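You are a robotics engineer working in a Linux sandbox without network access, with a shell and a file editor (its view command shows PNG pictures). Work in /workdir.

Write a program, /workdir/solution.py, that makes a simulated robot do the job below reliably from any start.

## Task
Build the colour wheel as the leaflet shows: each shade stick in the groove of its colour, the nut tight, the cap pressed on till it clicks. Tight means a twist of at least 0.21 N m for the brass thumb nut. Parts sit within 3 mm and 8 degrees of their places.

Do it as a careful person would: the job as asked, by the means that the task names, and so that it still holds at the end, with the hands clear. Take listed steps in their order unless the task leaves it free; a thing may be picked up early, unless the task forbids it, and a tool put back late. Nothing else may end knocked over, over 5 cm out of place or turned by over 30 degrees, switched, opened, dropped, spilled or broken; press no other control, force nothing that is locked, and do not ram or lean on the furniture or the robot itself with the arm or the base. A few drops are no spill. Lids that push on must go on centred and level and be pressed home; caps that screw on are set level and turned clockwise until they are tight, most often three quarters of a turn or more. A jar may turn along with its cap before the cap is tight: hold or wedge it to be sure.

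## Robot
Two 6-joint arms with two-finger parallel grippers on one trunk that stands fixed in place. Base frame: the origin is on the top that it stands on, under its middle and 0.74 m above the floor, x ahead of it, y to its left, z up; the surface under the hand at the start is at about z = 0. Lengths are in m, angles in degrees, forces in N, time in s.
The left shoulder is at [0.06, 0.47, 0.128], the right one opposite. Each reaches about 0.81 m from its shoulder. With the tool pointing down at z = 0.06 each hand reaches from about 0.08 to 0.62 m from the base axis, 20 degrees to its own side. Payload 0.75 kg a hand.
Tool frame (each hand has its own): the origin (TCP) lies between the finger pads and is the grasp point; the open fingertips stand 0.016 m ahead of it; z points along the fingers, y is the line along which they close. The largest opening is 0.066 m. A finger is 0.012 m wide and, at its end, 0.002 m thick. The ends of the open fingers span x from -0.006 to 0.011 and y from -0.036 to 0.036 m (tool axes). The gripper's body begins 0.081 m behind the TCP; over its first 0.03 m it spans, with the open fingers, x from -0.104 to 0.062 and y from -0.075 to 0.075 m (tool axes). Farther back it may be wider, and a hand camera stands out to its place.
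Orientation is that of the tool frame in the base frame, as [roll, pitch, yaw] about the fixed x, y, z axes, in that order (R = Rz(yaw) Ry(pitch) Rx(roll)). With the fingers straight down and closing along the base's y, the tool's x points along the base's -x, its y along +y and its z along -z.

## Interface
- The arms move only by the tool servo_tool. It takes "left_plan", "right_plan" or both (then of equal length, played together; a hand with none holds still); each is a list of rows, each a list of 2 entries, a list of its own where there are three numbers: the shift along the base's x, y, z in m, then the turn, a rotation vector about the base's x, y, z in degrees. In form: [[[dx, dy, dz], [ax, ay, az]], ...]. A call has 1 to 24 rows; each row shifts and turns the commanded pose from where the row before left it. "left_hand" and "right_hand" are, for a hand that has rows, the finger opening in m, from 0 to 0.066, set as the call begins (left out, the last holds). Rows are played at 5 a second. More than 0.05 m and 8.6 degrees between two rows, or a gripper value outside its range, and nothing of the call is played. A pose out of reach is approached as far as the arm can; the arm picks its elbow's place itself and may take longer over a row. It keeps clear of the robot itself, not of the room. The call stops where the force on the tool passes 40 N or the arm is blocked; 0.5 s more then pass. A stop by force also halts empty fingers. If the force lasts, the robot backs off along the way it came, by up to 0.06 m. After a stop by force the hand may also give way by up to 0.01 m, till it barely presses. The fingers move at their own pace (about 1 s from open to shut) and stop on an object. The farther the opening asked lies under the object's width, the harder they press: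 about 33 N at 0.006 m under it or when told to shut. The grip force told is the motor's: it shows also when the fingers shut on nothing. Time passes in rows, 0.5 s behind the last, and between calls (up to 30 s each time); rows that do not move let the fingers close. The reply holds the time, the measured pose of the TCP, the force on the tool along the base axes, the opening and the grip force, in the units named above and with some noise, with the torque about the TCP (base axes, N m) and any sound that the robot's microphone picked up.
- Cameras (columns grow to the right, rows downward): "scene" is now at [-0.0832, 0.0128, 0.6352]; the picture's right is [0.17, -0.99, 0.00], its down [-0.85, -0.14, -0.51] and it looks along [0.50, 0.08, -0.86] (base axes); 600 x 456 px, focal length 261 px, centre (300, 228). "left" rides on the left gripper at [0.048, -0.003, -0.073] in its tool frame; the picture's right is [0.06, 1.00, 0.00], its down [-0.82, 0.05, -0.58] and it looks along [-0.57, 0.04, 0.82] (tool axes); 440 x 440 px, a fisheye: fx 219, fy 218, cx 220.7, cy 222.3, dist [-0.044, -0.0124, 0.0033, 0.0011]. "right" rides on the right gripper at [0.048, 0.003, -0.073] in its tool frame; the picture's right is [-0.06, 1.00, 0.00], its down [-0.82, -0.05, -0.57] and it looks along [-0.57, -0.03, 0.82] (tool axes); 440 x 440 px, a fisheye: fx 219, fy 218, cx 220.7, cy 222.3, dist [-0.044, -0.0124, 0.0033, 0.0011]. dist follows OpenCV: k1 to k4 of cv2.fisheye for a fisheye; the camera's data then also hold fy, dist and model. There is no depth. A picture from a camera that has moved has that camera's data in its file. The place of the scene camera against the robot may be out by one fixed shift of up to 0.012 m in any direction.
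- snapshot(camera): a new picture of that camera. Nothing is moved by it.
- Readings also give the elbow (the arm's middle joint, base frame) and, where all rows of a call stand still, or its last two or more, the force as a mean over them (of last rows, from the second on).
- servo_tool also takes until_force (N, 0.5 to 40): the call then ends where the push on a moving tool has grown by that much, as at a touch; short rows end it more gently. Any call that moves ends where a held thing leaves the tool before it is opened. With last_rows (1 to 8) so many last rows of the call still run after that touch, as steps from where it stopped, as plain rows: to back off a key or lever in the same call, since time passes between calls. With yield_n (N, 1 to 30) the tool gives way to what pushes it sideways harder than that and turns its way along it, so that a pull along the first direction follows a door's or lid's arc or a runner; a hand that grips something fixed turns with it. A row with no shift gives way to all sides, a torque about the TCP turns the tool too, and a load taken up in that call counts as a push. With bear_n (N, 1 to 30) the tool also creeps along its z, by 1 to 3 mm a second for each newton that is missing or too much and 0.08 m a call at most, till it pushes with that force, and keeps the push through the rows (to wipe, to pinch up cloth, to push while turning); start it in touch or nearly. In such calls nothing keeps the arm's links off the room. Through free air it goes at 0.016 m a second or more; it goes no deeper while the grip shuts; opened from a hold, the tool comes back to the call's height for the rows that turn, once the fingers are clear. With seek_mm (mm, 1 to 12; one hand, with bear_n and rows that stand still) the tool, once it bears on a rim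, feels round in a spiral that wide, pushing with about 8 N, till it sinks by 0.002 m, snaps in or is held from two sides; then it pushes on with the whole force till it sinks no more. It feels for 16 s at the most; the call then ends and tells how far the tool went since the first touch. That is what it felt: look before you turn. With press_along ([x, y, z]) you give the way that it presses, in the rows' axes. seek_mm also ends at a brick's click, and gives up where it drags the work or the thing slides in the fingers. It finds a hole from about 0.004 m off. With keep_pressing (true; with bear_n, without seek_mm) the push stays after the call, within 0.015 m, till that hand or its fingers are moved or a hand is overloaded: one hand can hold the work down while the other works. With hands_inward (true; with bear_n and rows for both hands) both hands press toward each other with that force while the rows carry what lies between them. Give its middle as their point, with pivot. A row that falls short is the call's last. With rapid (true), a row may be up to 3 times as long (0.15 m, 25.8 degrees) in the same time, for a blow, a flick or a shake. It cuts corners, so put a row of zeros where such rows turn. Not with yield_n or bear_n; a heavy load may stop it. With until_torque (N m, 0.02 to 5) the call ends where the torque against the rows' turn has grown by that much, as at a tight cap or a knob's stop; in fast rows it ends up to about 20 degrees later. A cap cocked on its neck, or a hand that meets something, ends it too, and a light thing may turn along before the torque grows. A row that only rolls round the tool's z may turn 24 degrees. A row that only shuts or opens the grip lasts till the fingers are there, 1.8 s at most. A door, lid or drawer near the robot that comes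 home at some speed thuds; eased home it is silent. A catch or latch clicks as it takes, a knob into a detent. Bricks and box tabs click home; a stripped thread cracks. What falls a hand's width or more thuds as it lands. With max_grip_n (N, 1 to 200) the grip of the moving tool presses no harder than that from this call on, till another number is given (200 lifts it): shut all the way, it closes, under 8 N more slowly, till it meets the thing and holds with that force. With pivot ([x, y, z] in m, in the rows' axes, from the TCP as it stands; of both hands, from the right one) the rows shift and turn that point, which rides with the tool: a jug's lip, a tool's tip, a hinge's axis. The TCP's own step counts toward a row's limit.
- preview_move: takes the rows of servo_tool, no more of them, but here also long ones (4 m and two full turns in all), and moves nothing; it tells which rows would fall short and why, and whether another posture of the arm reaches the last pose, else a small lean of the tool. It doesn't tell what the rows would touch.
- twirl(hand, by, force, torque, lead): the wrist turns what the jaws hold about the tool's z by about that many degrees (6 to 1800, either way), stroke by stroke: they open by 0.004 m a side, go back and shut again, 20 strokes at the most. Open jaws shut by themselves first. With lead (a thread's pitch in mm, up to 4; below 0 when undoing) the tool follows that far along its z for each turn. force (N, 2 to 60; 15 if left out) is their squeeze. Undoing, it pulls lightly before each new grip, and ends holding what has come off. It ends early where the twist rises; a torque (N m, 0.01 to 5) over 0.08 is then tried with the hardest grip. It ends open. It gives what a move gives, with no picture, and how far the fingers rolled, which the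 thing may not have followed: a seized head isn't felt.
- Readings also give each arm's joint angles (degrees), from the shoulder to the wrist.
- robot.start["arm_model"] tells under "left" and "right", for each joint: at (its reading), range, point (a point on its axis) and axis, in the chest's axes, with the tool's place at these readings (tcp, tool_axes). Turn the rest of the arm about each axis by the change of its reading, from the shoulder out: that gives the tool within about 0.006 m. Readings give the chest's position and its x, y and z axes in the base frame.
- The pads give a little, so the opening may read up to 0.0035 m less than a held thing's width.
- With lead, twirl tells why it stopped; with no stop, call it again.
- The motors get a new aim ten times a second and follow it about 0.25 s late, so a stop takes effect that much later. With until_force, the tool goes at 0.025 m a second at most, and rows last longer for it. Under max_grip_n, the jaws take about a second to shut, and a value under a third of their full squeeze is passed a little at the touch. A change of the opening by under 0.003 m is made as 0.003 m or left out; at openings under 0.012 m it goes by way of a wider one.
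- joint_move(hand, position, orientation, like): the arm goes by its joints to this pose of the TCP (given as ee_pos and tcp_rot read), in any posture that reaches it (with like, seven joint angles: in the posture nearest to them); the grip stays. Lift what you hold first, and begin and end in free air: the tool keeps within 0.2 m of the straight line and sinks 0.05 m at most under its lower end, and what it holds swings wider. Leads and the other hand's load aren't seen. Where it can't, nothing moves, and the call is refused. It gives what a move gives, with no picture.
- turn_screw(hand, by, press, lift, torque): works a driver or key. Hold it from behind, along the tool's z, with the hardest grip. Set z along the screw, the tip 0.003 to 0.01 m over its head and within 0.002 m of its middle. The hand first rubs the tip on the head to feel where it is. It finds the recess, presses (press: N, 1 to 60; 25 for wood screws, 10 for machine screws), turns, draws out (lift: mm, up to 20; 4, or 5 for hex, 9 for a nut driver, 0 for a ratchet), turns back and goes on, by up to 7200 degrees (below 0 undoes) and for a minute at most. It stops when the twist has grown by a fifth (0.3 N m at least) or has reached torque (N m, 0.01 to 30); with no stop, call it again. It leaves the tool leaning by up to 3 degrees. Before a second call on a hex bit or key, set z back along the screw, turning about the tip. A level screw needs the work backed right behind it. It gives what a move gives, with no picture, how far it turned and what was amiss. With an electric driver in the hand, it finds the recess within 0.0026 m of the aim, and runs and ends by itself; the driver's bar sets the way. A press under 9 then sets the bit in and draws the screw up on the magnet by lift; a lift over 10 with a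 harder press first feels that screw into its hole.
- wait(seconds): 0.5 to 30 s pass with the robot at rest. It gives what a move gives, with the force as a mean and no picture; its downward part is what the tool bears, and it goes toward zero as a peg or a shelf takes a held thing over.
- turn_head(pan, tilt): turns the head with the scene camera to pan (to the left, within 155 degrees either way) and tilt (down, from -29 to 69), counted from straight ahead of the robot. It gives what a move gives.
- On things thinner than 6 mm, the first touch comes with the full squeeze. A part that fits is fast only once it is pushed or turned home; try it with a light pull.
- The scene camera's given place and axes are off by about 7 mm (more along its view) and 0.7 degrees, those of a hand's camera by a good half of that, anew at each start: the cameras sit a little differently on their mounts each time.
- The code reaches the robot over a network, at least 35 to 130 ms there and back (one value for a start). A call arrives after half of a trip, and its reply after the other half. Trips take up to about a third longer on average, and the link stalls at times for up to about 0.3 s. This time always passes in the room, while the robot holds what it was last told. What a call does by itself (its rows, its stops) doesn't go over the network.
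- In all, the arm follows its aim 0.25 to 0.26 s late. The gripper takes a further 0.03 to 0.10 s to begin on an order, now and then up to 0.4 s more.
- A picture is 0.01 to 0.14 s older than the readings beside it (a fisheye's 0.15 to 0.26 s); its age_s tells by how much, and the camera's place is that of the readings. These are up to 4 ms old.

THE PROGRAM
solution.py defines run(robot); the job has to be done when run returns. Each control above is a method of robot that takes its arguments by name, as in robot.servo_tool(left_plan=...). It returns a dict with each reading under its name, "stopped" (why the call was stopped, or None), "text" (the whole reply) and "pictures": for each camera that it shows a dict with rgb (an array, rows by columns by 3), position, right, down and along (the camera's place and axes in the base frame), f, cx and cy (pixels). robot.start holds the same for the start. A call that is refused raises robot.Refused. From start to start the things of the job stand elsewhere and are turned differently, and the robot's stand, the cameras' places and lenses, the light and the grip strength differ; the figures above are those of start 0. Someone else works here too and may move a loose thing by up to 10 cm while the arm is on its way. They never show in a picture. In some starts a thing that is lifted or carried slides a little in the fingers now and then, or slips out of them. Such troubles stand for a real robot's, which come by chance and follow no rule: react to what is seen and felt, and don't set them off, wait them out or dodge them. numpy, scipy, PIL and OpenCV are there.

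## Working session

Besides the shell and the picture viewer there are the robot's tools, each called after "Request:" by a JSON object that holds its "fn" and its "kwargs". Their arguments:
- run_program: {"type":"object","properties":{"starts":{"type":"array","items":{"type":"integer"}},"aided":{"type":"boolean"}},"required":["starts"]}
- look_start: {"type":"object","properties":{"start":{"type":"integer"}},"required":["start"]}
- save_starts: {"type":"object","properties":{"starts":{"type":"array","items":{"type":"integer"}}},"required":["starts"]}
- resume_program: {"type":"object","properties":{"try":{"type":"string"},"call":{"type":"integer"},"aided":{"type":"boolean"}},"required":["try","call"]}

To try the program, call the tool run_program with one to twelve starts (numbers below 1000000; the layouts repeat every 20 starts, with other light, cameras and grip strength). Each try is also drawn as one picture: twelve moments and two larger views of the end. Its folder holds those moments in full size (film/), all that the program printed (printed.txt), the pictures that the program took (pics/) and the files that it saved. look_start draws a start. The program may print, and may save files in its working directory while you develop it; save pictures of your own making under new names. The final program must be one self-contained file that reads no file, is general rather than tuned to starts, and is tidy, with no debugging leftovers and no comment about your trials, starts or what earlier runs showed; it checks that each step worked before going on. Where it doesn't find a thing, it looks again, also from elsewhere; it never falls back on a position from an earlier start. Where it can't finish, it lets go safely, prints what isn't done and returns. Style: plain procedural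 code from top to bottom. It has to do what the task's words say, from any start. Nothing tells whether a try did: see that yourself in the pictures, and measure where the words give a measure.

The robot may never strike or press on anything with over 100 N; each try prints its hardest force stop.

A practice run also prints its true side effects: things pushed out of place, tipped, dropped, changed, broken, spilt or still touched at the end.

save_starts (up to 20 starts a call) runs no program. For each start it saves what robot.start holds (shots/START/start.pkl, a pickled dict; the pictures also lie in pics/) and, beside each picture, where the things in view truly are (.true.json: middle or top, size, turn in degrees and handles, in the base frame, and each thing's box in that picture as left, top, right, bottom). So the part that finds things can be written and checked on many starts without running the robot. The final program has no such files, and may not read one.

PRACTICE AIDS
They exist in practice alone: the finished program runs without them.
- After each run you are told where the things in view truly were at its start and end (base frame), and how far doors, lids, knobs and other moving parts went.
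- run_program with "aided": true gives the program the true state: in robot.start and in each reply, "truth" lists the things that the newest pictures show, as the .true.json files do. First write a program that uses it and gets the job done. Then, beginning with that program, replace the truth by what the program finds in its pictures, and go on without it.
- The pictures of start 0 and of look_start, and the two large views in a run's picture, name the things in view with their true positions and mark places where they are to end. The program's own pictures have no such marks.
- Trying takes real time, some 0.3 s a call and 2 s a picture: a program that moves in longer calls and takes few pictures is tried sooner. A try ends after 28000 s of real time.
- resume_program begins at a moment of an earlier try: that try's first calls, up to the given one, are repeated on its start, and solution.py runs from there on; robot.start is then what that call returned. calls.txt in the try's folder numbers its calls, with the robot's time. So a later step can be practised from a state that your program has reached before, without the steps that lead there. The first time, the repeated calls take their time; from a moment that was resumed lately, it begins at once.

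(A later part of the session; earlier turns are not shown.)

View /tmp/m0.png

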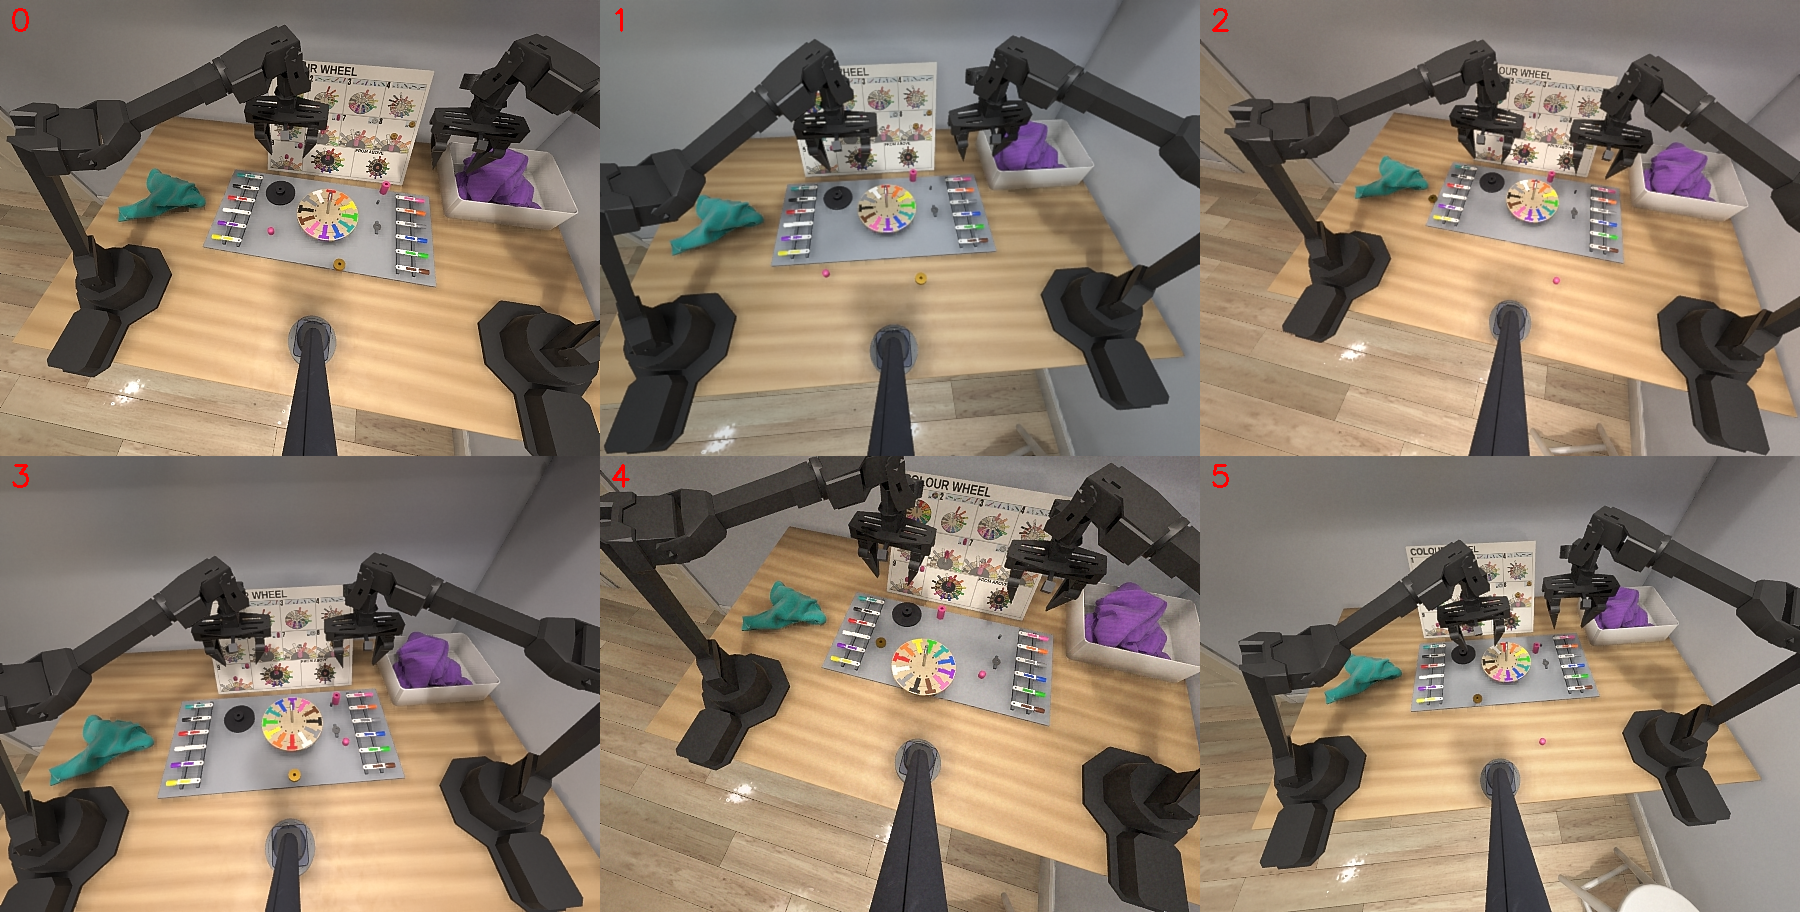

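View /tmp/m1.png

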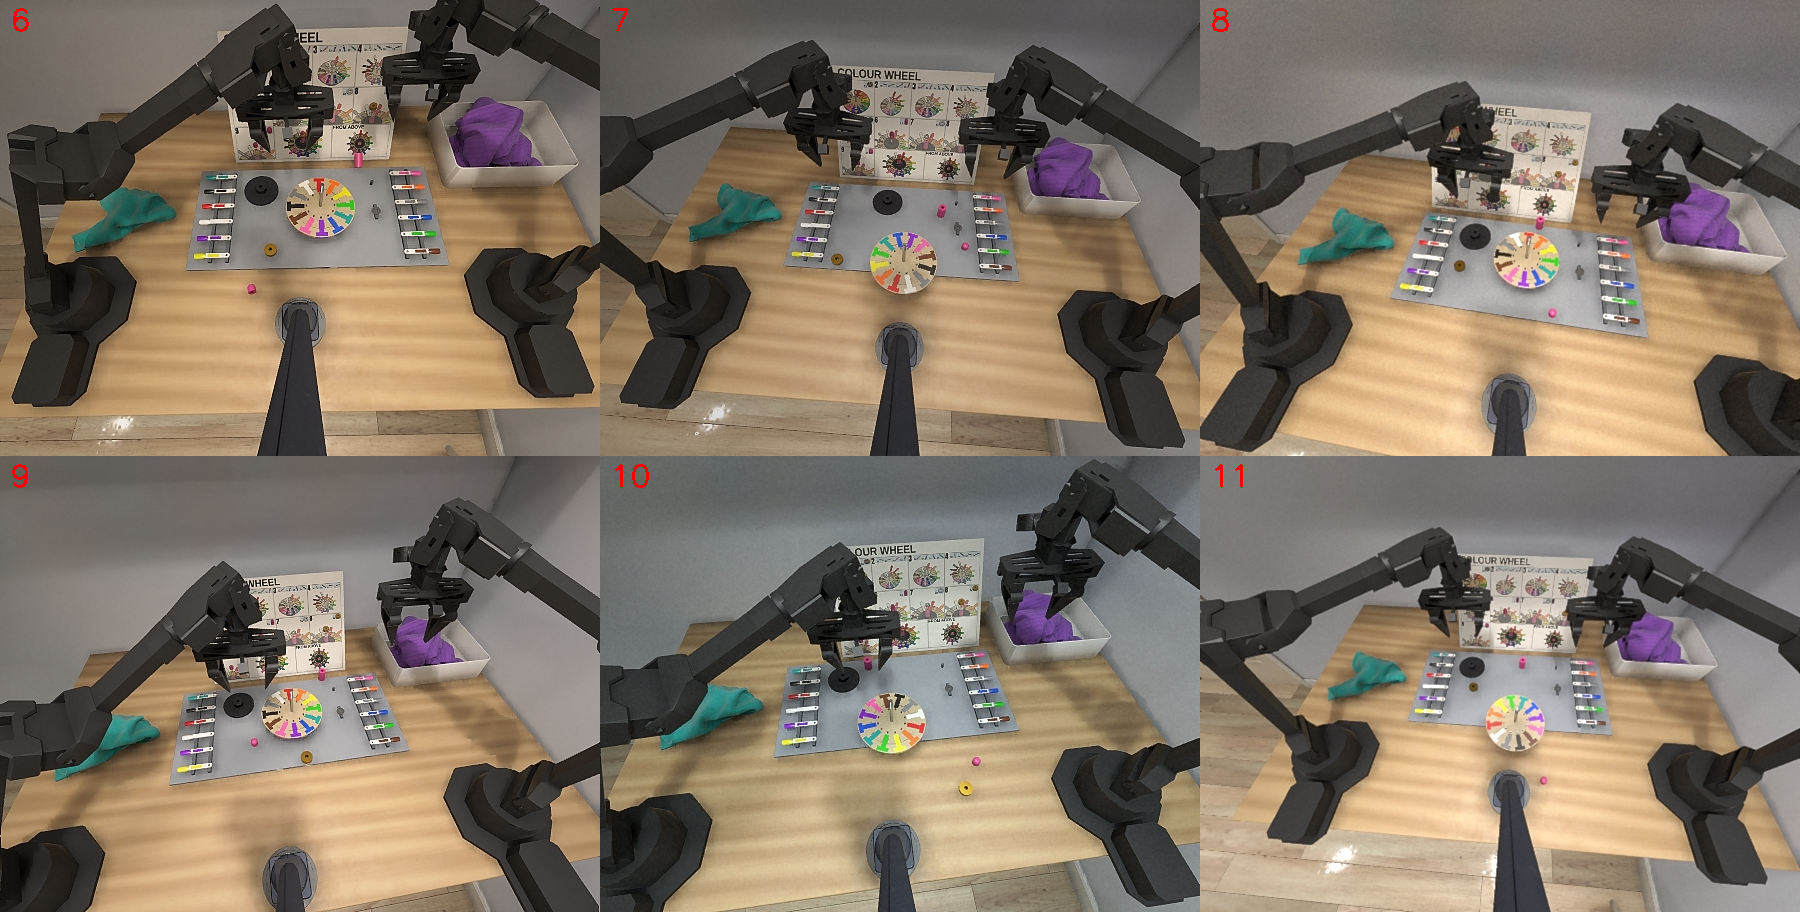

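View /tmp/m2.png

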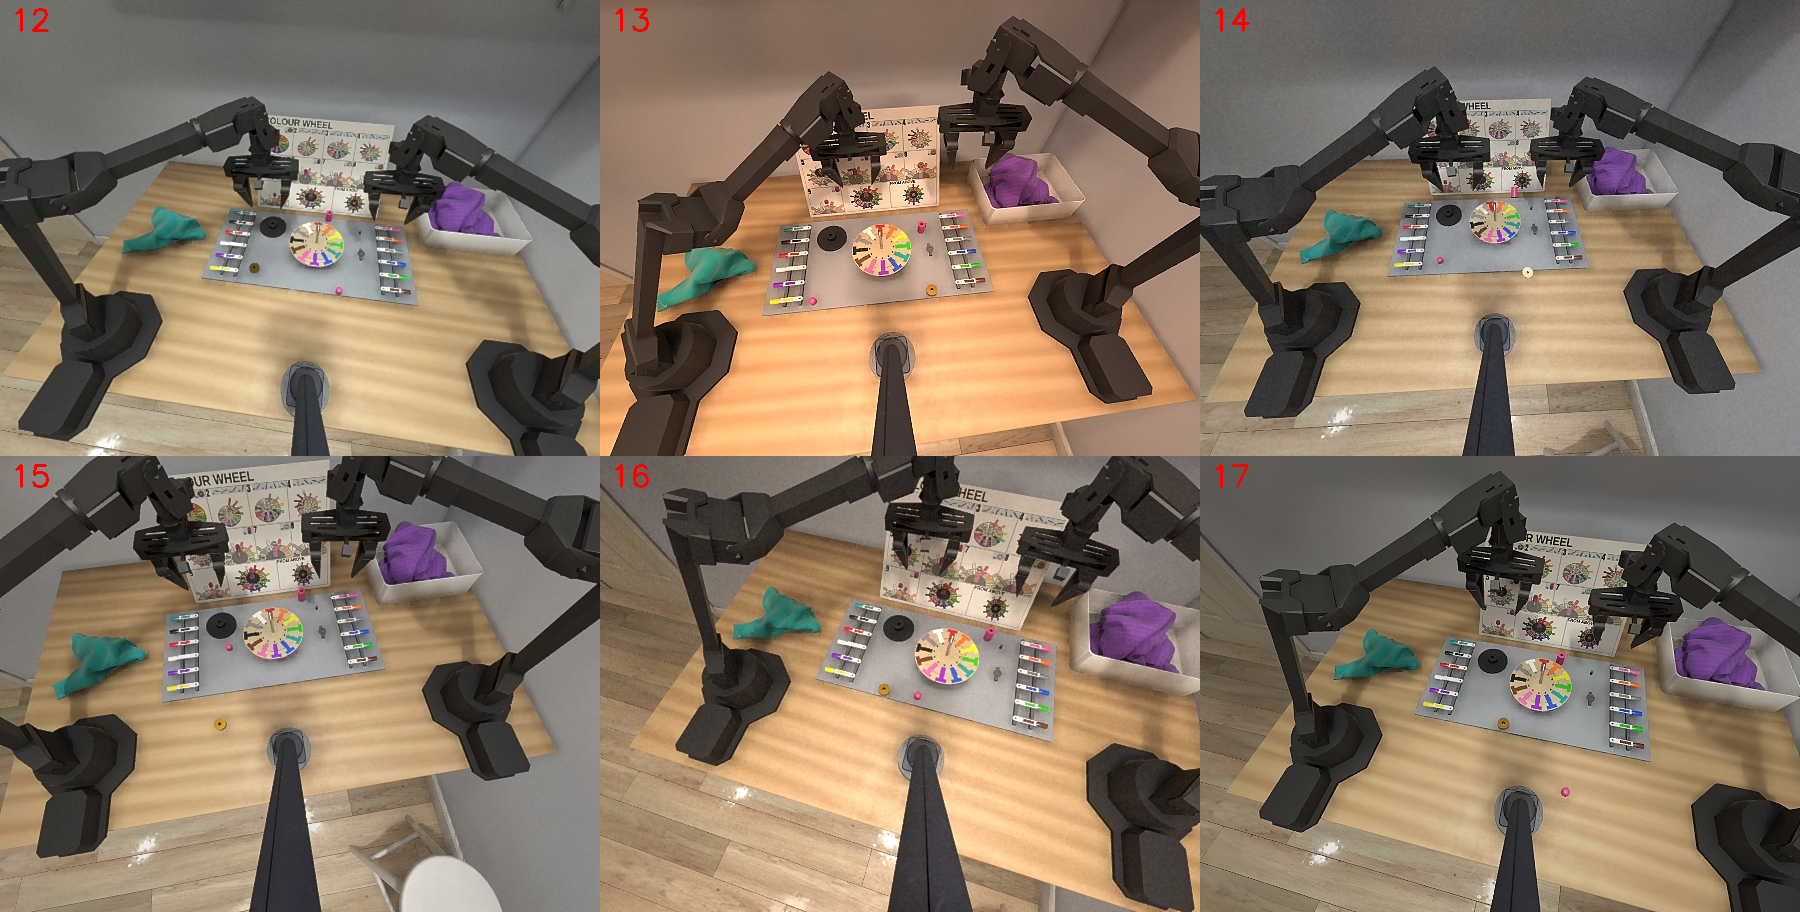

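Request:
{"fn": "look_start", "kwargs": {"start": 11}}

```text
time: 0.0
left_ee_pos: [0.3249, 0.1417, 0.2376]
left_tcp_rot: [179.4, -0.4, 179.9]
left_force: [-0.5, 0.5, -0.3]
left_wrist_torque: [-0.04, -0.05, -0.01]
left_gripper_width: 0.066
left_grip_force: 0.0
left_joint angles: [51.1, 13.0, 0.0, 71.1, 0.0, 96.6, 51.0]
left_elbow: [0.1391, 0.3719, 0.4068]
right_ee_pos: [0.3107, -0.1709, 0.2376]
right_tcp_rot: [-179.5, -0.4, -179.9]
right_force: [0.0, -0.5, 0.2]
right_wrist_torque: [-0.01, 0.03, -0.01]
right_gripper_width: 0.066
right_grip_force: 0.0
right_joint angles: [50.0, 6.5, 0.0, 80.1, 0.0, 94.1, 49.9]
right_elbow: [0.1199, -0.3989, 0.419]
chest position: [0.0, -0.0001, 0.128]
chest axes: [[1.0, 0.0004, 0.0], [-0.0004, 1.0, 0.0], [0.0, 0.0, 1.0]]
head pan, tilt: [4.4, 57.0]
pictures: runs/002_start11/pics/000_scene.png, runs/002_start11/pics/000_right.png, runs/002_start11/pics/000_left.png
```

View /workdir/runs/002_start11/pics/000_scene.png

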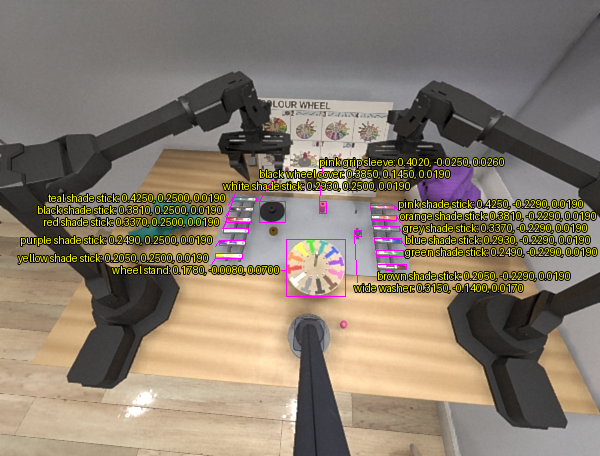

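```bash
cd /workdir; ls runs runs/*; python - <<'E'
import json,pickle,glob
names=set()
for s in range(20):
    T={}
    for c in ['scene','left','right']:
        for t in json.load(open(f'shots/{s}/pics/000_{c}.true.json'))['things']:
            T[t['name']]=t
    names|=set(T)
    print(s,len(T),[(n,t['tilt']) for n,t in T.items() if t['tilt']], [ (n.split()[0],t['centre'][:2]) for n,t in T.items() if n.split()[0] in('yellow','teal','brown')])
print(names)
import cv2,numpy as np
ims=[]
for s in [2,6,11,13,14,18,19,10]:
    im=cv2.imread(f'shots/{s}/pics/000_scene.png')
    T=json.load(open(f'shots/{s}/pics/000_scene.true.json'))['things']
    b=[t['box'] for t in T if t['name']=='wheel stand'][0]
    cx,cy=(b[0]+b[2])//2,(b[1]+b[3])//2
    im=cv2.resize(im[cy-70:cy+90,cx-140:cx+140],None,fx=3,fy=3,interpolation=cv2.INTER_CUBIC)
    cv2.putText(im,str(s),(10,30),0,1,(0,0,255),2)
    ims.append(im)
cv2.imwrite('/tmp/a.png',np.vstack([np.hstack(ims[i:i+2]) for i in (0,2,4,6)]))
E
```

```text
runs:
002_start11

runs/002_start11:
pics
0 16 [] [('yellow', [0.215, 0.256]), ('teal', [0.435, 0.251]), ('brown', [0.203, -0.223])]
1 16 [] [('yellow', [0.255, 0.25]), ('teal', [0.475, 0.25]), ('brown', [0.255, -0.23])]
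2 16 [] [('yellow', [0.255, 0.25]), ('teal', [0.475, 0.25]), ('brown', [0.255, -0.23])]
3 16 [] [('yellow', [0.155, 0.25]), ('teal', [0.375, 0.25]), ('brown', [0.155, -0.23])]
4 16 [] [('yellow', [0.205, 0.25]), ('teal', [0.425, 0.25]), ('brown', [0.205, -0.23])]
5 16 [] [('yellow', [0.255, 0.2]), ('teal', [0.475, 0.2]), ('brown', [0.255, -0.28])]
6 16 [('pink grip sleeve', 58)] [('yellow', [0.155, 0.2]), ('teal', [0.375, 0.2]), ('brown', [0.155, -0.28])]
7 16 [] [('yellow', [0.205, 0.25]), ('teal', [0.425, 0.25]), ('brown', [0.205, -0.23])]
8 16 [] [('yellow', [0.205, 0.25]), ('teal', [0.425, 0.25]), ('brown', [0.205, -0.229])]
9 16 [] [('yellow', [0.255, 0.2]), ('teal', [0.475, 0.2]), ('brown', [0.255, -0.28])]
10 16 [] [('yellow', [0.255, 0.2]), ('teal', [0.475, 0.2]), ('brown', [0.255, -0.279])]
11 16 [('wheel stand', 5)] [('yellow', [0.205, 0.25]), ('teal', [0.425, 0.25]), ('brown', [0.205, -0.229])]
12 16 [] [('yellow', [0.26, 0.258]), ('teal', [0.48, 0.258]), ('brown', [0.26, -0.221])]
13 16 [] [('yellow', [0.163, 0.255]), ('teal', [0.383, 0.252]), ('brown', [0.157, -0.224])]
14 16 [('pink grip sleeve', 51)] [('yellow', [0.205, 0.25]), ('teal', [0.425, 0.25]), ('brown', [0.205, -0.23])]
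15 16 [] [('yellow', [0.205, 0.25]), ('teal', [0.425, 0.25]), ('brown', [0.205, -0.229])]
16 16 [] [('yellow', [0.155, 0.25]), ('teal', [0.375, 0.25]), ('brown', [0.155, -0.23])]
17 16 [] [('yellow', [0.205, 0.252]), ('teal', [0.425, 0.255]), ('brown', [0.21, -0.227])]
18 16 [] [('yellow', [0.255, 0.2]), ('teal', [0.475, 0.2]), ('brown', [0.255, -0.279])]
19 16 [] [('yellow', [0.155, 0.2]), ('teal', [0.375, 0.2]), ('brown', [0.155, -0.279])]
{'blue shade stick', 'wide washer', 'yellow shade stick', 'brown shade stick', 'wheel stand', 'white shade stick', 'pink grip sleeve', 'black wheel cover', 'red shade stick', 'teal shade stick', 'grey shade stick', 'orange shade stick', 'green shade stick', 'pink shade stick', 'purple shade stick', 'black shade stick'}
```

View /tmp/a.png

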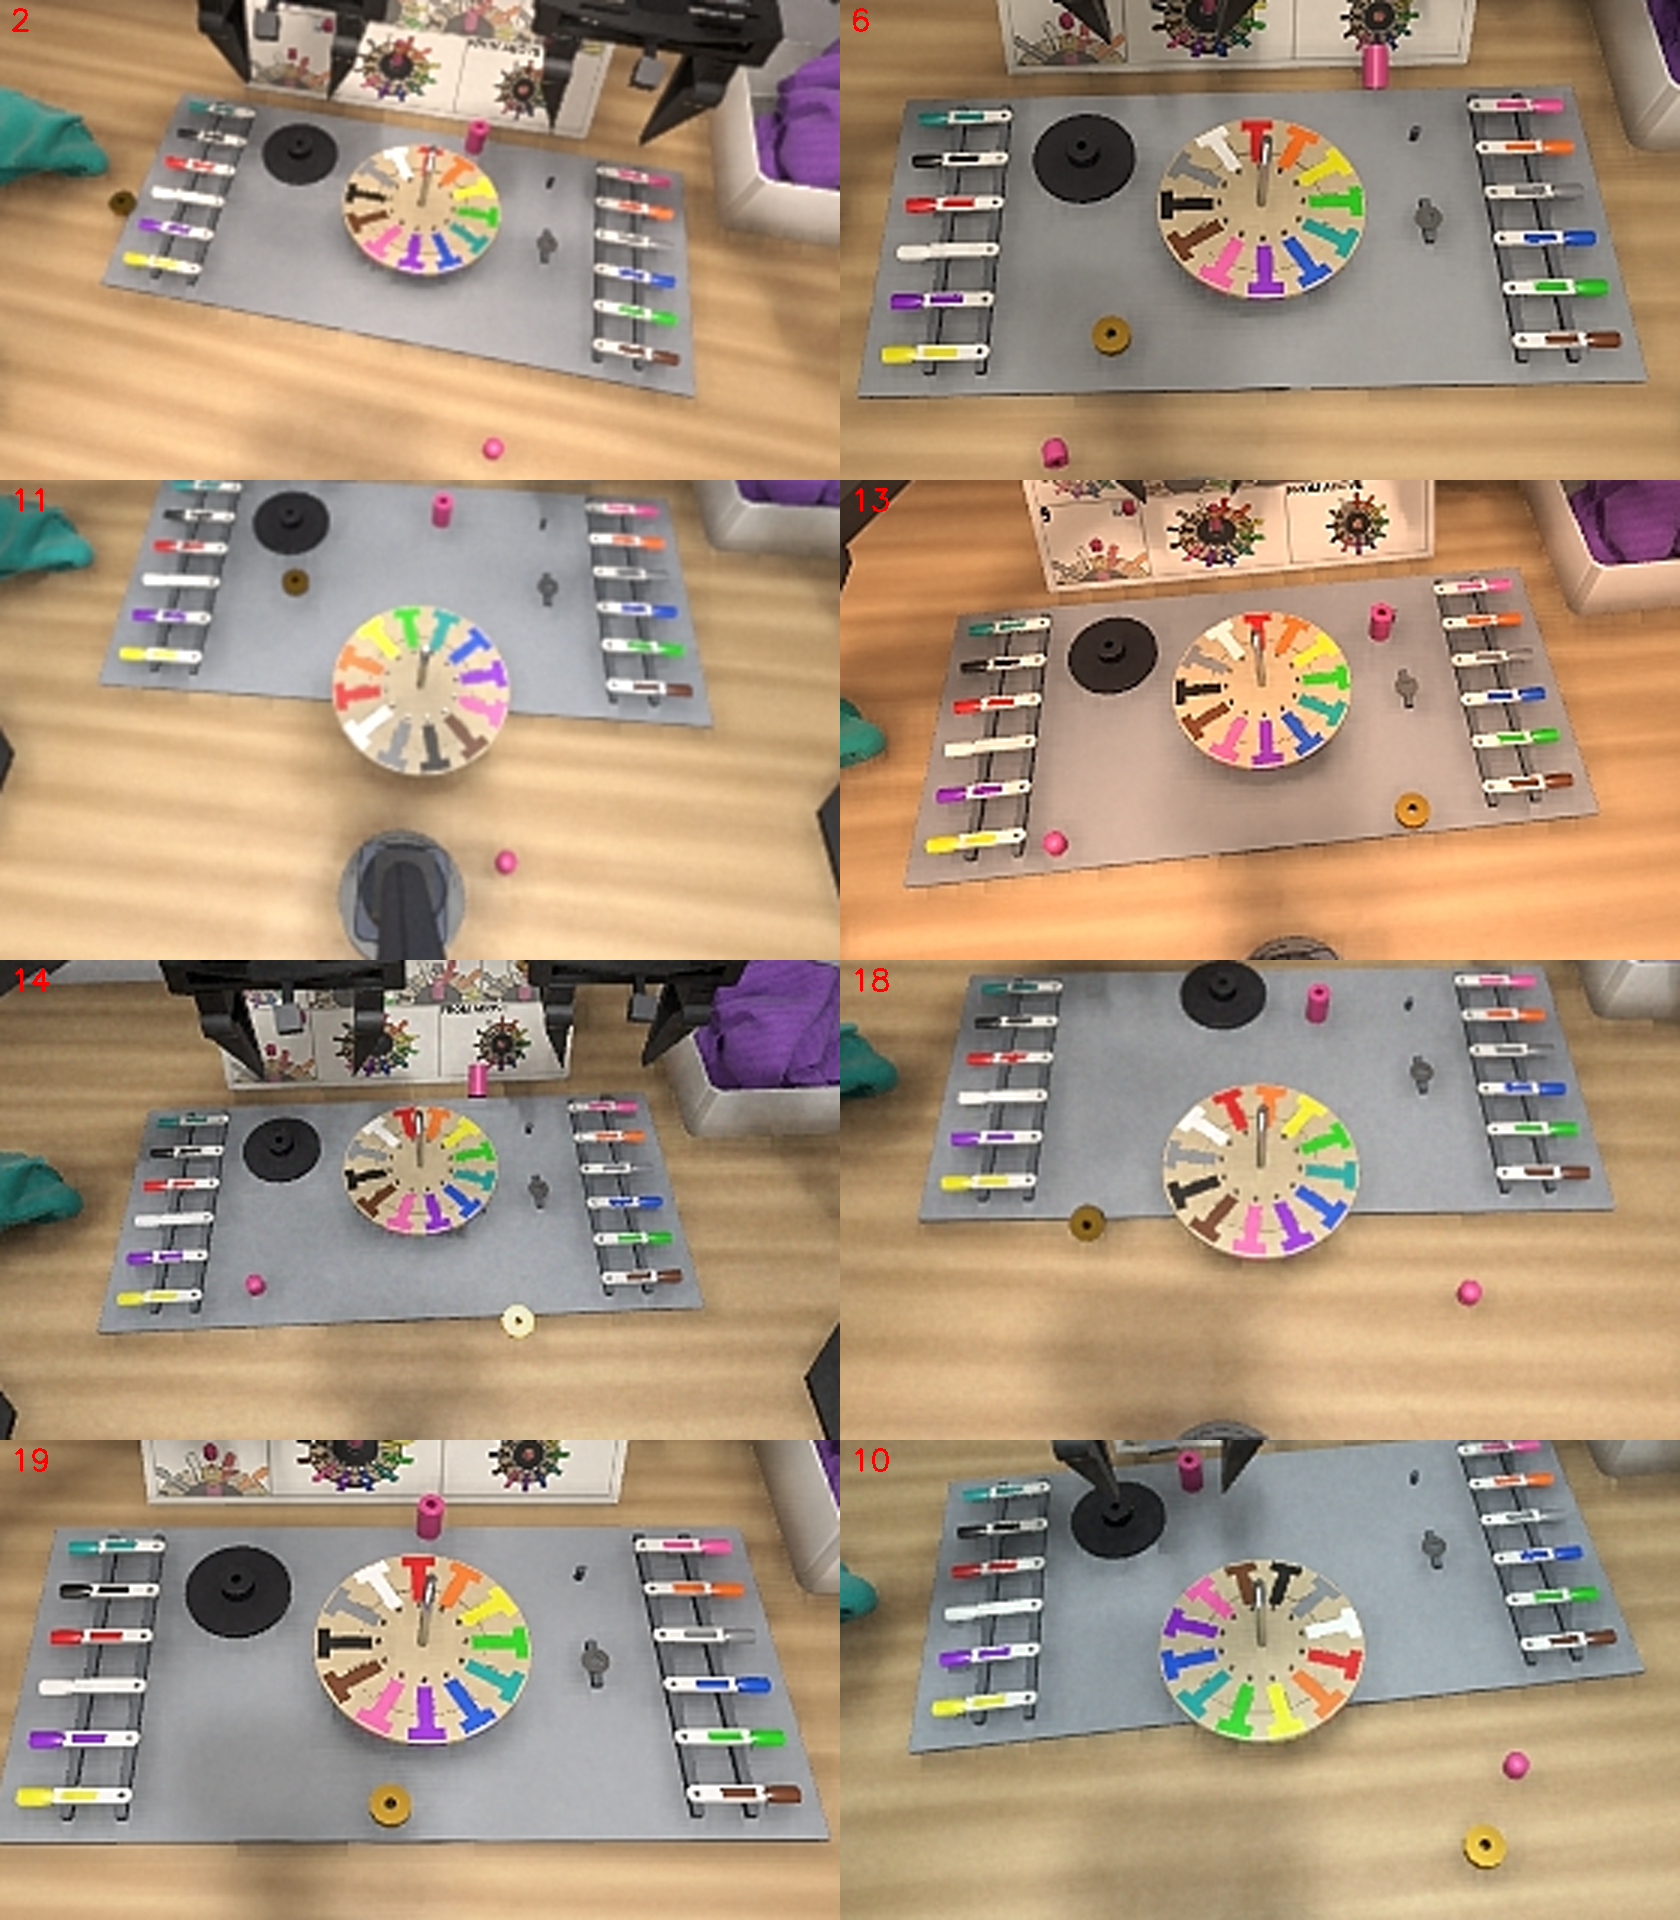

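```bash
cd /workdir; mkdir -p dev; cat > dev/base0.py <<'E'
import numpy as np, pickle, time
from scipy.spatial.transform import Rotation as Rot
np.set_printoptions(precision=4,suppress=True,linewidth=200)
LOG=[]
S={}
def rec(tag,r):
    S['r']=r
    LOG.append((tag,r))
    return r
def pose(h,r=None):
    r=r or S['r']
    return np.array(r[h+'_ee_pos']),Rot.from_euler('xyz',r[h+'_tcp_rot'],degrees=True)
def down(yaw,lean=0):
    return Rot.from_euler('z',yaw,degrees=True)*Rot.from_euler('y',-lean,degrees=True)*Rot.from_euler('xyz',[180,0,180],degrees=True)
def go(robot,h,p,R,step=0.03,**kw):
    p0,R0=pose(h)
    d=np.array(p)-p0; w=(R*R0.inv()).as_rotvec(degrees=True)
    n=int(max(np.ceil(np.linalg.norm(d)/step),np.ceil(np.linalg.norm(w)/8),1))
    rows=[[list(d/n),list(w/n)]]*n
    while rows:
        t=time.time()
        r=rec('go',robot.servo_tool(**{h+'_plan':rows[:24]},**kw)); rows=rows[24:]
    p1,R1=pose(h)
    print('go',h,np.array(p),'err mm',(p1-p)*1e3,(R1*R.inv()).as_rotvec(degrees=True),r['stopped'],list(r.get('pictures',{})),r[h+'_force'],r[h+'_joint angles'],'t',r['time'],round(time.time()-t,2))
    return r
def snap(robot,c,tag=''):
    t=time.time()
    r=robot.snapshot(camera=c)
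    LOG.append(('snap '+tag,r))
    print('snap',tag,c,list(r.keys()),round(time.time()-t,2))
    return r
E
cat dev/base0.py > solution.py; cat >> solution.py <<'E'
def run(robot):
    rec('start',robot.start)
    try:
        r=go(robot,'left',[0.30,0.25,0.24],down(0)); print(r['text'])
        r=snap(robot,'scene'); print(r['text'])
        go(robot,'right',[0.36,-0.08,0.22],down(0,35)); snap(robot,'right','leaf1')
        go(robot,'right',[0.42,-0.08,0.20],down(0,40)); snap(robot,'right','leaf2')
        go(robot,'right',[0.42,0.08,0.20],down(0,40)); snap(robot,'right','leaf3')
        go(robot,'right',[0.42,0.0,0.22],down(0,40)); snap(robot,'right','leaf4')
        go(robot,'right',[0.30,0.0,0.22],down(0,0)); snap(robot,'right','w1')
        go(robot,'right',[0.32,0.0,0.18],down(0,-20)); snap(robot,'right','w2')
        go(robot,'right',[0.25,0.0,0.18],down(0,0))
        go(robot,'right',[0.245,0.0,0.10],down(0,0)); snap(robot,'right','w3')
        go(robot,'right',[0.19,0.0,0.10],down(0,0)); snap(robot,'right','w4')
        go(robot,'right',[0.19,-0.03,0.06],down(0,0)); snap(robot,'right','w5')
        go(robot,'right',[0.20,-0.13,0.10],down(0,0))
        go(robot,'right',[0.30,-0.14,0.06],down(0,0)); snap(robot,'right','washer')
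        go(robot,'right',[0.29,-0.22,0.10],down(0,0))
        go(robot,'right',[0.29,-0.225,0.055],down(0,0)); snap(robot,'right','stick')
        go(robot,'right',[0.29,-0.225,0.10],down(90,0))
        go(robot,'right',[0.29,-0.225,0.055],down(90,0)); snap(robot,'right','stick2')
        for d in ([0,0,0],[0,0,0],[0.001,0,0],[0.001,0,0],[0.001,0,0],[0.001,0,0],[0.001,0,0],[-0.001,0,0],[-0.001,0,0],[-0.001,0,0],[-0.001,0,0],[-0.001,0,0],[0,0.001,0],[0,0.001,0],[0,0.001,0],[0,0.001,0],[0,0,0.001],[0,0,0.001],[0,0,0.001],[0,0,0.001],[0,0,0.001]):
            r=rec('small',robot.servo_tool(right_plan=[[d,[0,0,0]]]))
            print(d,r['right_ee_pos'],r['right_tcp_rot'],r['right_force'],r['time'])
        go(robot,'left',[0.22,0.12,0.06],down(0,0)); snap(robot,'left','cap')
        go(robot,'left',[0.33,0.16,0.07],down(0,0)); snap(robot,'left','cover')
    finally:
        pickle.dump(LOG,open('log.pkl','wb'))
E
```

```text
(no output)
```

Request:
{"fn": "run_program", "kwargs": {"starts": [0], "aided": true}}

```text
start 0: the program ran to its end; ended at 48 s after 55 calls; force stops 0; side effects: none; picture: runs/003_start0/film.png
truly, at the start (base frame, m): wheel stand middle [0.319, 0.002, 0.071], turned -91.0 degrees; red shade stick middle [0.347, 0.253, 0.019], turned 89.0 degrees; orange shade stick middle [0.379, -0.227, 0.019], turned -91.0 degrees; yellow shade stick middle [0.215, 0.256, 0.019], turned 89.0 degrees; green shade stick middle [0.247, -0.224, 0.019], turned -91.0 degrees; teal shade stick middle [0.435, 0.251, 0.019], turned 89.0 degrees; blue shade stick middle [0.291, -0.225, 0.019], turned -91.0 degrees; purple shade stick middle [0.259, 0.255, 0.019], turned 89.0 degrees; pink shade stick middle [0.423, -0.228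, 0.019], turned -91.0 degrees; brown shade stick middle [0.203, -0.223, 0.019], turned -91.0 degrees; black shade stick middle [0.391, 0.252, 0.019], turned 89.0 degrees; grey shade stick middle [0.335, -0.226, 0.019], turned -91.0 degrees; white shade stick middle [0.303, 0.254, 0.019], turned 89.0 degrees; black wheel cover middle [0.393, 0.147, 0.019], turned -91.0 degrees; pink grip sleeve middle [0.446, -0.154, 0.026], turned 139.0 degrees; wide washer middle [0.316, -0.136, 0.017], turned -91.0 degrees
truly, at the end (base frame, m): wheel stand middle [0.319, 0.002, 0.071], turned -91.0 degrees; red shade stick middle [0.347, 0.253, 0.019], turned 89.0 degrees; orange shade stick middle [0.379, -0.227, 0.019], turned -91.0 degrees; yellow shade stick middle [0.215, 0.256, 0.019], turned 89.0 degrees; green shade stick middle [0.247, -0.224, 0.019], turned -91.0 degrees; teal shade stick middle [0.435, 0.251, 0.019], turned 89.0 degrees; blue shade stick middle [0.291, -0.225, 0.019], turned -91.0 degrees; purple shade stick middle [0.259, 0.255, 0.019], turned 89.0 degrees; pink shade stick middle [0.423, -0.228, 0.019], turned -91.0 degrees; brown shade stick middle [0.203, -0.223, 0.019], turned -91.0 degrees; black shade stick middle [0.391, 0.252, 0.019], turned 89.0 degrees; grey shade stick middle [0.335, -0.226, 0.019], turned -91.0 degrees; white shade stick middle [0.303, 0.254, 0.019], turned 89.0 degrees; black wheel cover middle [0.393, 0.147, 0.019], turned -91.0 degrees; pink grip sleeve middle [0.446, -0.154, 0.026], turned 139.0 degrees; wide washer middle [0.316, -0.136, 0.017], turned -91.0 degrees
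0.3, -7.9] [46.3, 3.2, 0.0, 114.4, 0.4, 64.7, -43.2] t 25.0 1.66
go right [ 0.29  -0.225  0.055] err mm [ 1.9  2.1 13.5] [ 1.5062 -1.1921  0.5842] None [] [3.7, 2.9, 3.9] [46.7, 3.2, 0.0, 118.2, 0.2, 56.8, -44.0] t 26.1 0.68
snap stick2 right ['stopped', 'text', 'taken', 'truth', 'pictures'] 0.46
[0, 0, 0] [0.2917, -0.2231, 0.068] [-178.8, 1.5, -89.4] [2.7, 3.4, 3.8] 27.0
[0, 0, 0] [0.2914, -0.2232, 0.0679] [-178.9, 1.5, -89.4] [3.8, 3.2, 4.1] 27.9
[0.001, 0, 0] [0.2913, -0.2233, 0.0678] [-178.9, 1.5, -89.3] [0.5, -0.8, 2.3] 28.7
[0.001, 0, 0] [0.2916, -0.2231, 0.0677] [-178.8, 1.5, -89.2] [-0.9, -0.8, 2.6] 29.5
[0.001, 0, 0] [0.2919, -0.2236, 0.0673] [-178.8, 1.5, -89.2] [-3.6, -3.3, 2.2] 30.4
[0.001, 0, 0] [0.2932, -0.2248, 0.067] [-178.9, 1.4, -89.2] [-6.1, -5.3, 0.4] 31.2
[0.001, 0, 0] [0.2936, -0.225, 0.066] [-178.9, 1.4, -89.2] [-8.0, -6.5, -0.9] 32.1
[-0.001, 0, 0] [0.2938, -0.2248, 0.0661] [-178.9, 1.4, -89.2] [-6.4, -6.3, -0.6] 32.9
[-0.001, 0, 0] [0.2939, -0.2246, 0.0663] [-178.9, 1.4, -89.2] [-2.7, -5.3, -0.4] 33.8
[-0.001, 0, 0] [0.2937, -0.2241, 0.0665] [-178.9, 1.4, -89.2] [-1.9, -2.9, 0.9] 34.6
[-0.001, 0, 0] [0.2933, -0.2237, 0.0665] [-178.9, 1.4, -89.2] [1.5, 0.8, 3.5] 35.4
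[-0.001, 0, 0] [0.2924, -0.2229, 0.0664] [-178.9, 1.4, -89.2] [2.8, 2.4, 1.6] 36.3
[0, 0.001, 0] [0.292, -0.2227, 0.0663] [-178.9, 1.4, -89.2] [1.2, 0.0, 1.0] 37.1
[0, 0.001, 0] [0.2918, -0.2222, 0.0663] [-178.9, 1.4, -89.2] [-2.3, -3.5, 0.3] 38.0
[0, 0.001, 0] [0.2914, -0.2217, 0.0664] [-178.9, 1.4, -89.2] [-2.4, -3.2, 0.7] 38.8
[0, 0.001, 0] [0.2914, -0.2217, 0.0664] [-178.9, 1.4, -89.2] [-1.8, -2.7, 0.1] 39.6
[0, 0, 0.001] [0.2908, -0.2212, 0.0663] [-178.9, 1.4, -89.2] [-3.2, -4.2, -0.5] 40.5
[0, 0, 0.001] [0.2899, -0.2208, 0.0662] [-179.0, 1.3, -89.2] [-4.8, -6.8, -2.5] 41.3
[0, 0, 0.001] [0.2897, -0.2208, 0.0672] [-179.0, 1.2, -89.2] [-5.3, -6.2, -2.8] 42.1
[0, 0, 0.001] [0.2898, -0.2207, 0.0675] [-179.1, 1.2, -89.2] [-4.5, -6.4, -3.3] 43.0
[0, 0, 0.001] [0.2895, -0.221, 0.0677] [-179.2, 1.1, -89.2] [-3.5, -5.0, -2.7] 43.8
go left [0.22 0.12 0.06] err mm [-0.6  4.6  6.7] [-0.9007 -0.7992 -0.1063] None [] [1.4, -1.5, 4.2] [65.4, 10.7, 0.0, 108.3, -0.3, 59.9, 65.5] t 46.2 1.71
snap cap left ['stopped', 'text', 'taken', 'truth', 'pictures'] 0.5
go left [0.33 0.16 0.07] err mm [-3.4  0.6 -4.4] [ 0.3998 -0.1007 -0.1997] None [] [-7.2, 8.5, -0.7] [49.4, 16.2, 0.0, 100.3, -0.3, 63.7, 49.3] t 47.7 0.76
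snap cover left ['stopped', 'text', 'taken', 'truth', 'pictures'] 0.43
```

```bash
cd /workdir; ls -R runs/003_start0 | head -80; head -60 runs/003_start0/printed.txt; head -30 runs/003_start0/calls.txt
```

```text
runs/003_start0:
calls.txt
film
film.png
log.pkl
pics
printed.txt
solution.py

runs/003_start0/film:
00_0s.png
01_2s.png
02_7s.png
03_13s.png
04_18s.png
05_25s.png
06_25s.png
07_30s.png
08_35s.png
09_40s.png
10_46s.png
11_48s.png

runs/003_start0/pics:
000_left.json
000_left.png
000_right.json
000_right.png
000_scene.json
000_scene.png
002_scene.json
002_scene.png
004_right.json
004_right.png
006_right.json
006_right.png
009_right.json
009_right.png
011_right.json
011_right.png
013_right.json
013_right.png
015_right.json
015_right.png
019_right.json
019_right.png
021_right.json
021_right.png
023_right.json
023_right.png
027_right.json
027_right.png
030_right.json
030_right.png
034_right.json
034_right.png
061_left.json
061_left.png
063_left.json
063_left.png
go left [0.3  0.25 0.24] err mm [ 1.6 -4.3 -0.2] [0.3989 0.6007 0.1979] None [] [7.6, -9.1, 4.7] [42.8, -5.2, 0.0, 93.8, 0.2, 92.2, 42.9] t 1.6 0.97
time: 1.6
left_ee_pos: [0.3016, 0.2457, 0.2398]
left_tcp_rot: [179.6, -0.6, -179.8]
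left_force: [7.6, -9.1, 4.7]
left_wrist_torque: [0.1, 0.22, 0.04]
left_gripper_width: 0.066
left_grip_force: 0.0
left_joint angles: [42.8, -5.2, 0.0, 93.8, 0.2, 92.2, 42.9]
left_elbow: [0.0841, 0.448, 0.4318]
right_ee_pos: [0.3497, -0.2298, 0.2374]
right_tcp_rot: [-179.6, -0.4, 180.0]
right_force: [-0.8, -0.9, -1.5]
right_wrist_torque: [0.07, 0.03, 0.04]
right_gripper_width: 0.066
right_grip_force: 0.1
right_joint angles: [39.7, 3.7, 0.0, 83.8, -0.1, 93.2, 39.6]
right_elbow: [0.1201, -0.4201, 0.424]
left joints allow a turn about the tool's z of: [210.0, -130.0]
chest position: [0.0001, 0.0001, 0.128]
chest axes: [[1.0, 0.0, 0.0], [0.0, 1.0, 0.0], [0.0, 0.0, 1.0]]
head pan, tilt: [9.5, 59.2]
snap  scene ['stopped', 'text', 'taken', 'truth', 'pictures'] 0.44
taken
go right [ 0.36 -0.08  0.22] err mm [-3.2 -3.2 -2.8] [-0.4937  0.2978  0.1571] None [] [-4.7, -11.8, -3.0] [64.7, 13.9, 0.0, 80.5, -32.8, 72.6, 70.9] t 3.8 1.15
snap leaf1 right ['stopped', 'text', 'taken', 'truth', 'pictures'] 0.48
go right [ 0.42 -0.08  0.2 ] err mm [-2.7  2.1  0.4] [-0.0767  0.1    -0.0642] None [] [-8.0, -11.2, -3.2] [59.7, 19.6, 0.0, 77.5, -37.5, 65.5, 70.4] t 5.2 0.73
snap leaf2 right ['stopped', 'text', 'taken', 'truth', 'pictures'] 0.42
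go right [0.42 0.08 0.2 ] err mm [  6.  -37.8   0.1] [ 0.1536 -0.6997  0.3295] None [] [-1.7, -5.0, 0.4] [65.2, 56.3, 0.0, 12.8, -36.0, 90.6, 57.9] t 7.0 0.96
snap leaf3 right ['stopped', 'text', 'taken', 'truth', 'pictures'] 0.51
go right [0.42 0.   0.22] err mm [ -1.6   3.6 -23.3] [-1.7068  0.7746  0.2975] None [] [10.2, 21.1, 5.3] [64.1, 38.1, 0.0, 47.2, -36.0, 78.8, 65.3] t 8.3 0.71
snap leaf4 right ['stopped', 'text', 'taken', 'truth', 'pictures'] 0.43
go right [0.3  0.   0.22] err mm [-3.4 -4.3 23.5] [ 0.8779 -1.414  -1.7889] None [] [-3.3, -5.7, -1.7] [63.4, 46.4, 0.0, 13.3, -1.0, 118.9, 64.7] t 10.1 0.96
snap w1 right ['stopped', 'text', 'taken', 'truth', 'pictures'] 0.44
go right [0.32 0.   0.18] err mm [-24.2  -4.8  62.8] [  0.5824 -20.9114  -1.8312] None [] [-2.4, -3.8, -0.9] [63.3, 46.4, 0.0, 13.3, -0.5, 119.1, 64.7] t 11.1 0.49
snap w2 right ['stopped', 'text', 'taken', 'truth', 'pictures'] 0.42
go right [0.25 0.   0.18] err mm [  4.6  -0.9 -15.7] [-1.7991  0.5031 -0.1921] None [] [9.3, 21.1, 4.4] [67.5, 33.4, 0.0, 53.1, -0.1, 95.4, 67.7] t 12.7 0.84
go right [0.245 0.    0.1  ] err mm [-2.3 -0.4  3.4] [ 0.0003  0.2    -0.2   ] None [] [7.4, 17.8, 0.7] [68.7, 31.7, 0.0, 67.6, 0.2, 80.8, 68.9] t 14.0 0.8
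snap w3 right ['stopped', 'text', 'taken', 'truth', 'pictures'] 0.46
go right [0.19 0.   0.1 ] err mm [-2.3 -0.2  0.1] [0.1    0.0002 0.2   ] None [] [4.6, 17.4, 1.3] [74.8, 28.0, 0.0, 74.5, 0.0, 77.3, 74.5] t 15.2 0.64
snap w4 right ['stopped', 'text', 'taken', 'truth', 'pictures'] 0.42
go right [ 0.19 -0.03  0.06] err mm [-2.4 -0.5  1.8] [ 0.2002 -0.0997  0.2002] None [] [3.0, 14.6, -0.9] [73.8, 24.7, 0.0, 87.6, 0.0, 67.5, 73.6] t 16.3 0.65
snap w5 right ['stopped', 'text', 'taken', 'truth', 'pictures'] 0.43
go right [ 0.2  -0.13  0.1 ] err mm [3.6 3.3 7.6] [ 0.8988 -0.7016 -0.1945] None [] [4.7, 10.8, -0.7] [67.4, 6.0, 0.0, 106.2, -0.2, 66.8, 67.7] t 17.9 0.87
go right [ 0.3  -0.14  0.06] err mm [-3.5 -7.5  8.2] [ 0.7001  0.0994 -0.1006] None [] [-6.3, -8.6, -0.2] [53.5, 14.1, 0.0, 102.9, 0.6, 62.5, 53.2] t 19.4 0.93
snap washer right ['stopped', 'text', 'taken', 'truth', 'pictures'] 0.48
go right [ 0.29 -0.22  0.1 ] err mm [ 3.6  5.6 -6.4] [-0.0005  0.6     0.1   ] None [] [7.3, 9.1, -1.9] [47.3, 3.4, 0.0, 112.4, 0.5, 64.5, 46.9] t 20.8 0.7
go right [ 0.29  -0.225  0.055] err mm [-3.1 -0.9  8.7] [ 0.7004 -0.4994  0.1031] None [] [2.6, 3.6, 3.4] [47.0, 3.4, 0.0, 119.0, 0.2, 56.8, 46.8] t 21.8 0.59
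snap stick right ['stopped', 'text', 'taken', 'truth', 'pictures'] 0.45
go right [ 0.29  -0.225  0.1  ] err mm [ -0.1  -2.9 -14.2] [-1.3889  1.8084 -0.7219] None [] [0.0, -0.3, -7.9] [46.3, 3.2, 0.0, 114.4, 0.4, 64.7, -43.2] t 25.0 1.66
go right [ 0.29  -0.225  0.055] err mm [ 1.9  2.1 13.5] [ 1.5062 -1.1921  0.5842] None [] [3.7, 2.9, 3.9] [46.7, 3.2, 0.0, 118.2, 0.2, 56.8, -44.0] t 26.1 0.68
snap stick2 right ['stopped', 'text', 'taken', 'truth', 'pictures'] 0.46
[0, 0, 0] [0.2917, -0.2231, 0.068] [-178.8, 1.5, -89.4] [2.7, 3.4, 3.8] 27.0
[0, 0, 0] [0.2914, -0.2232, 0.0679] [-178.9, 1.5, -89.4] [3.8, 3.2, 4.1] 27.9
[0.001, 0, 0] [0.2913, -0.2233, 0.0678] [-178.9, 1.5, -89.3] [0.5, -0.8, 2.3] 28.7
[0.001, 0, 0] [0.2916, -0.2231, 0.0677] [-178.8, 1.5, -89.2] [-0.9, -0.8, 2.6] 29.5
[0.001, 0, 0] [0.2919, -0.2236, 0.0673] [-178.8, 1.5, -89.2] [-3.6, -3.3, 2.2] 30.4
[0.001, 0, 0] [0.2932, -0.2248, 0.067] [-178.9, 1.4, -89.2] [-6.1, -5.3, 0.4] 31.2
[0.001, 0, 0] [0.2936, -0.225, 0.066] [-178.9, 1.4, -89.2] [-8.0, -6.5, -0.9] 32.1
[-0.001, 0, 0] [0.2938, -0.2248, 0.0661] [-178.9, 1.4, -89.2] [-6.4, -6.3, -0.6] 32.9
1 1.6 s servo_tool
2 1.8 s snapshot
3 3.8 s servo_tool
4 4.0 s snapshot
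5 5.2 s servo_tool
6 5.3 s snapshot
7 7.0 s servo_tool
8 7.2 s snapshot
9 8.3 s servo_tool
10 8.4 s snapshot
11 10.1 s servo_tool
12 10.2 s snapshot
13 11.1 s servo_tool
14 11.3 s snapshot
15 12.7 s servo_tool
16 14.0 s servo_tool
17 14.1 s snapshot
18 15.2 s servo_tool
19 15.3 s snapshot
20 16.3 s servo_tool
21 16.5 s snapshot
22 17.9 s servo_tool
23 19.4 s servo_tool
24 19.5 s snapshot
25 20.8 s servo_tool
26 21.8 s servo_tool
27 22.0 s snapshot
28 25.0 s servo_tool
29 26.1 s servo_tool
30 26.2 s snapshot
```

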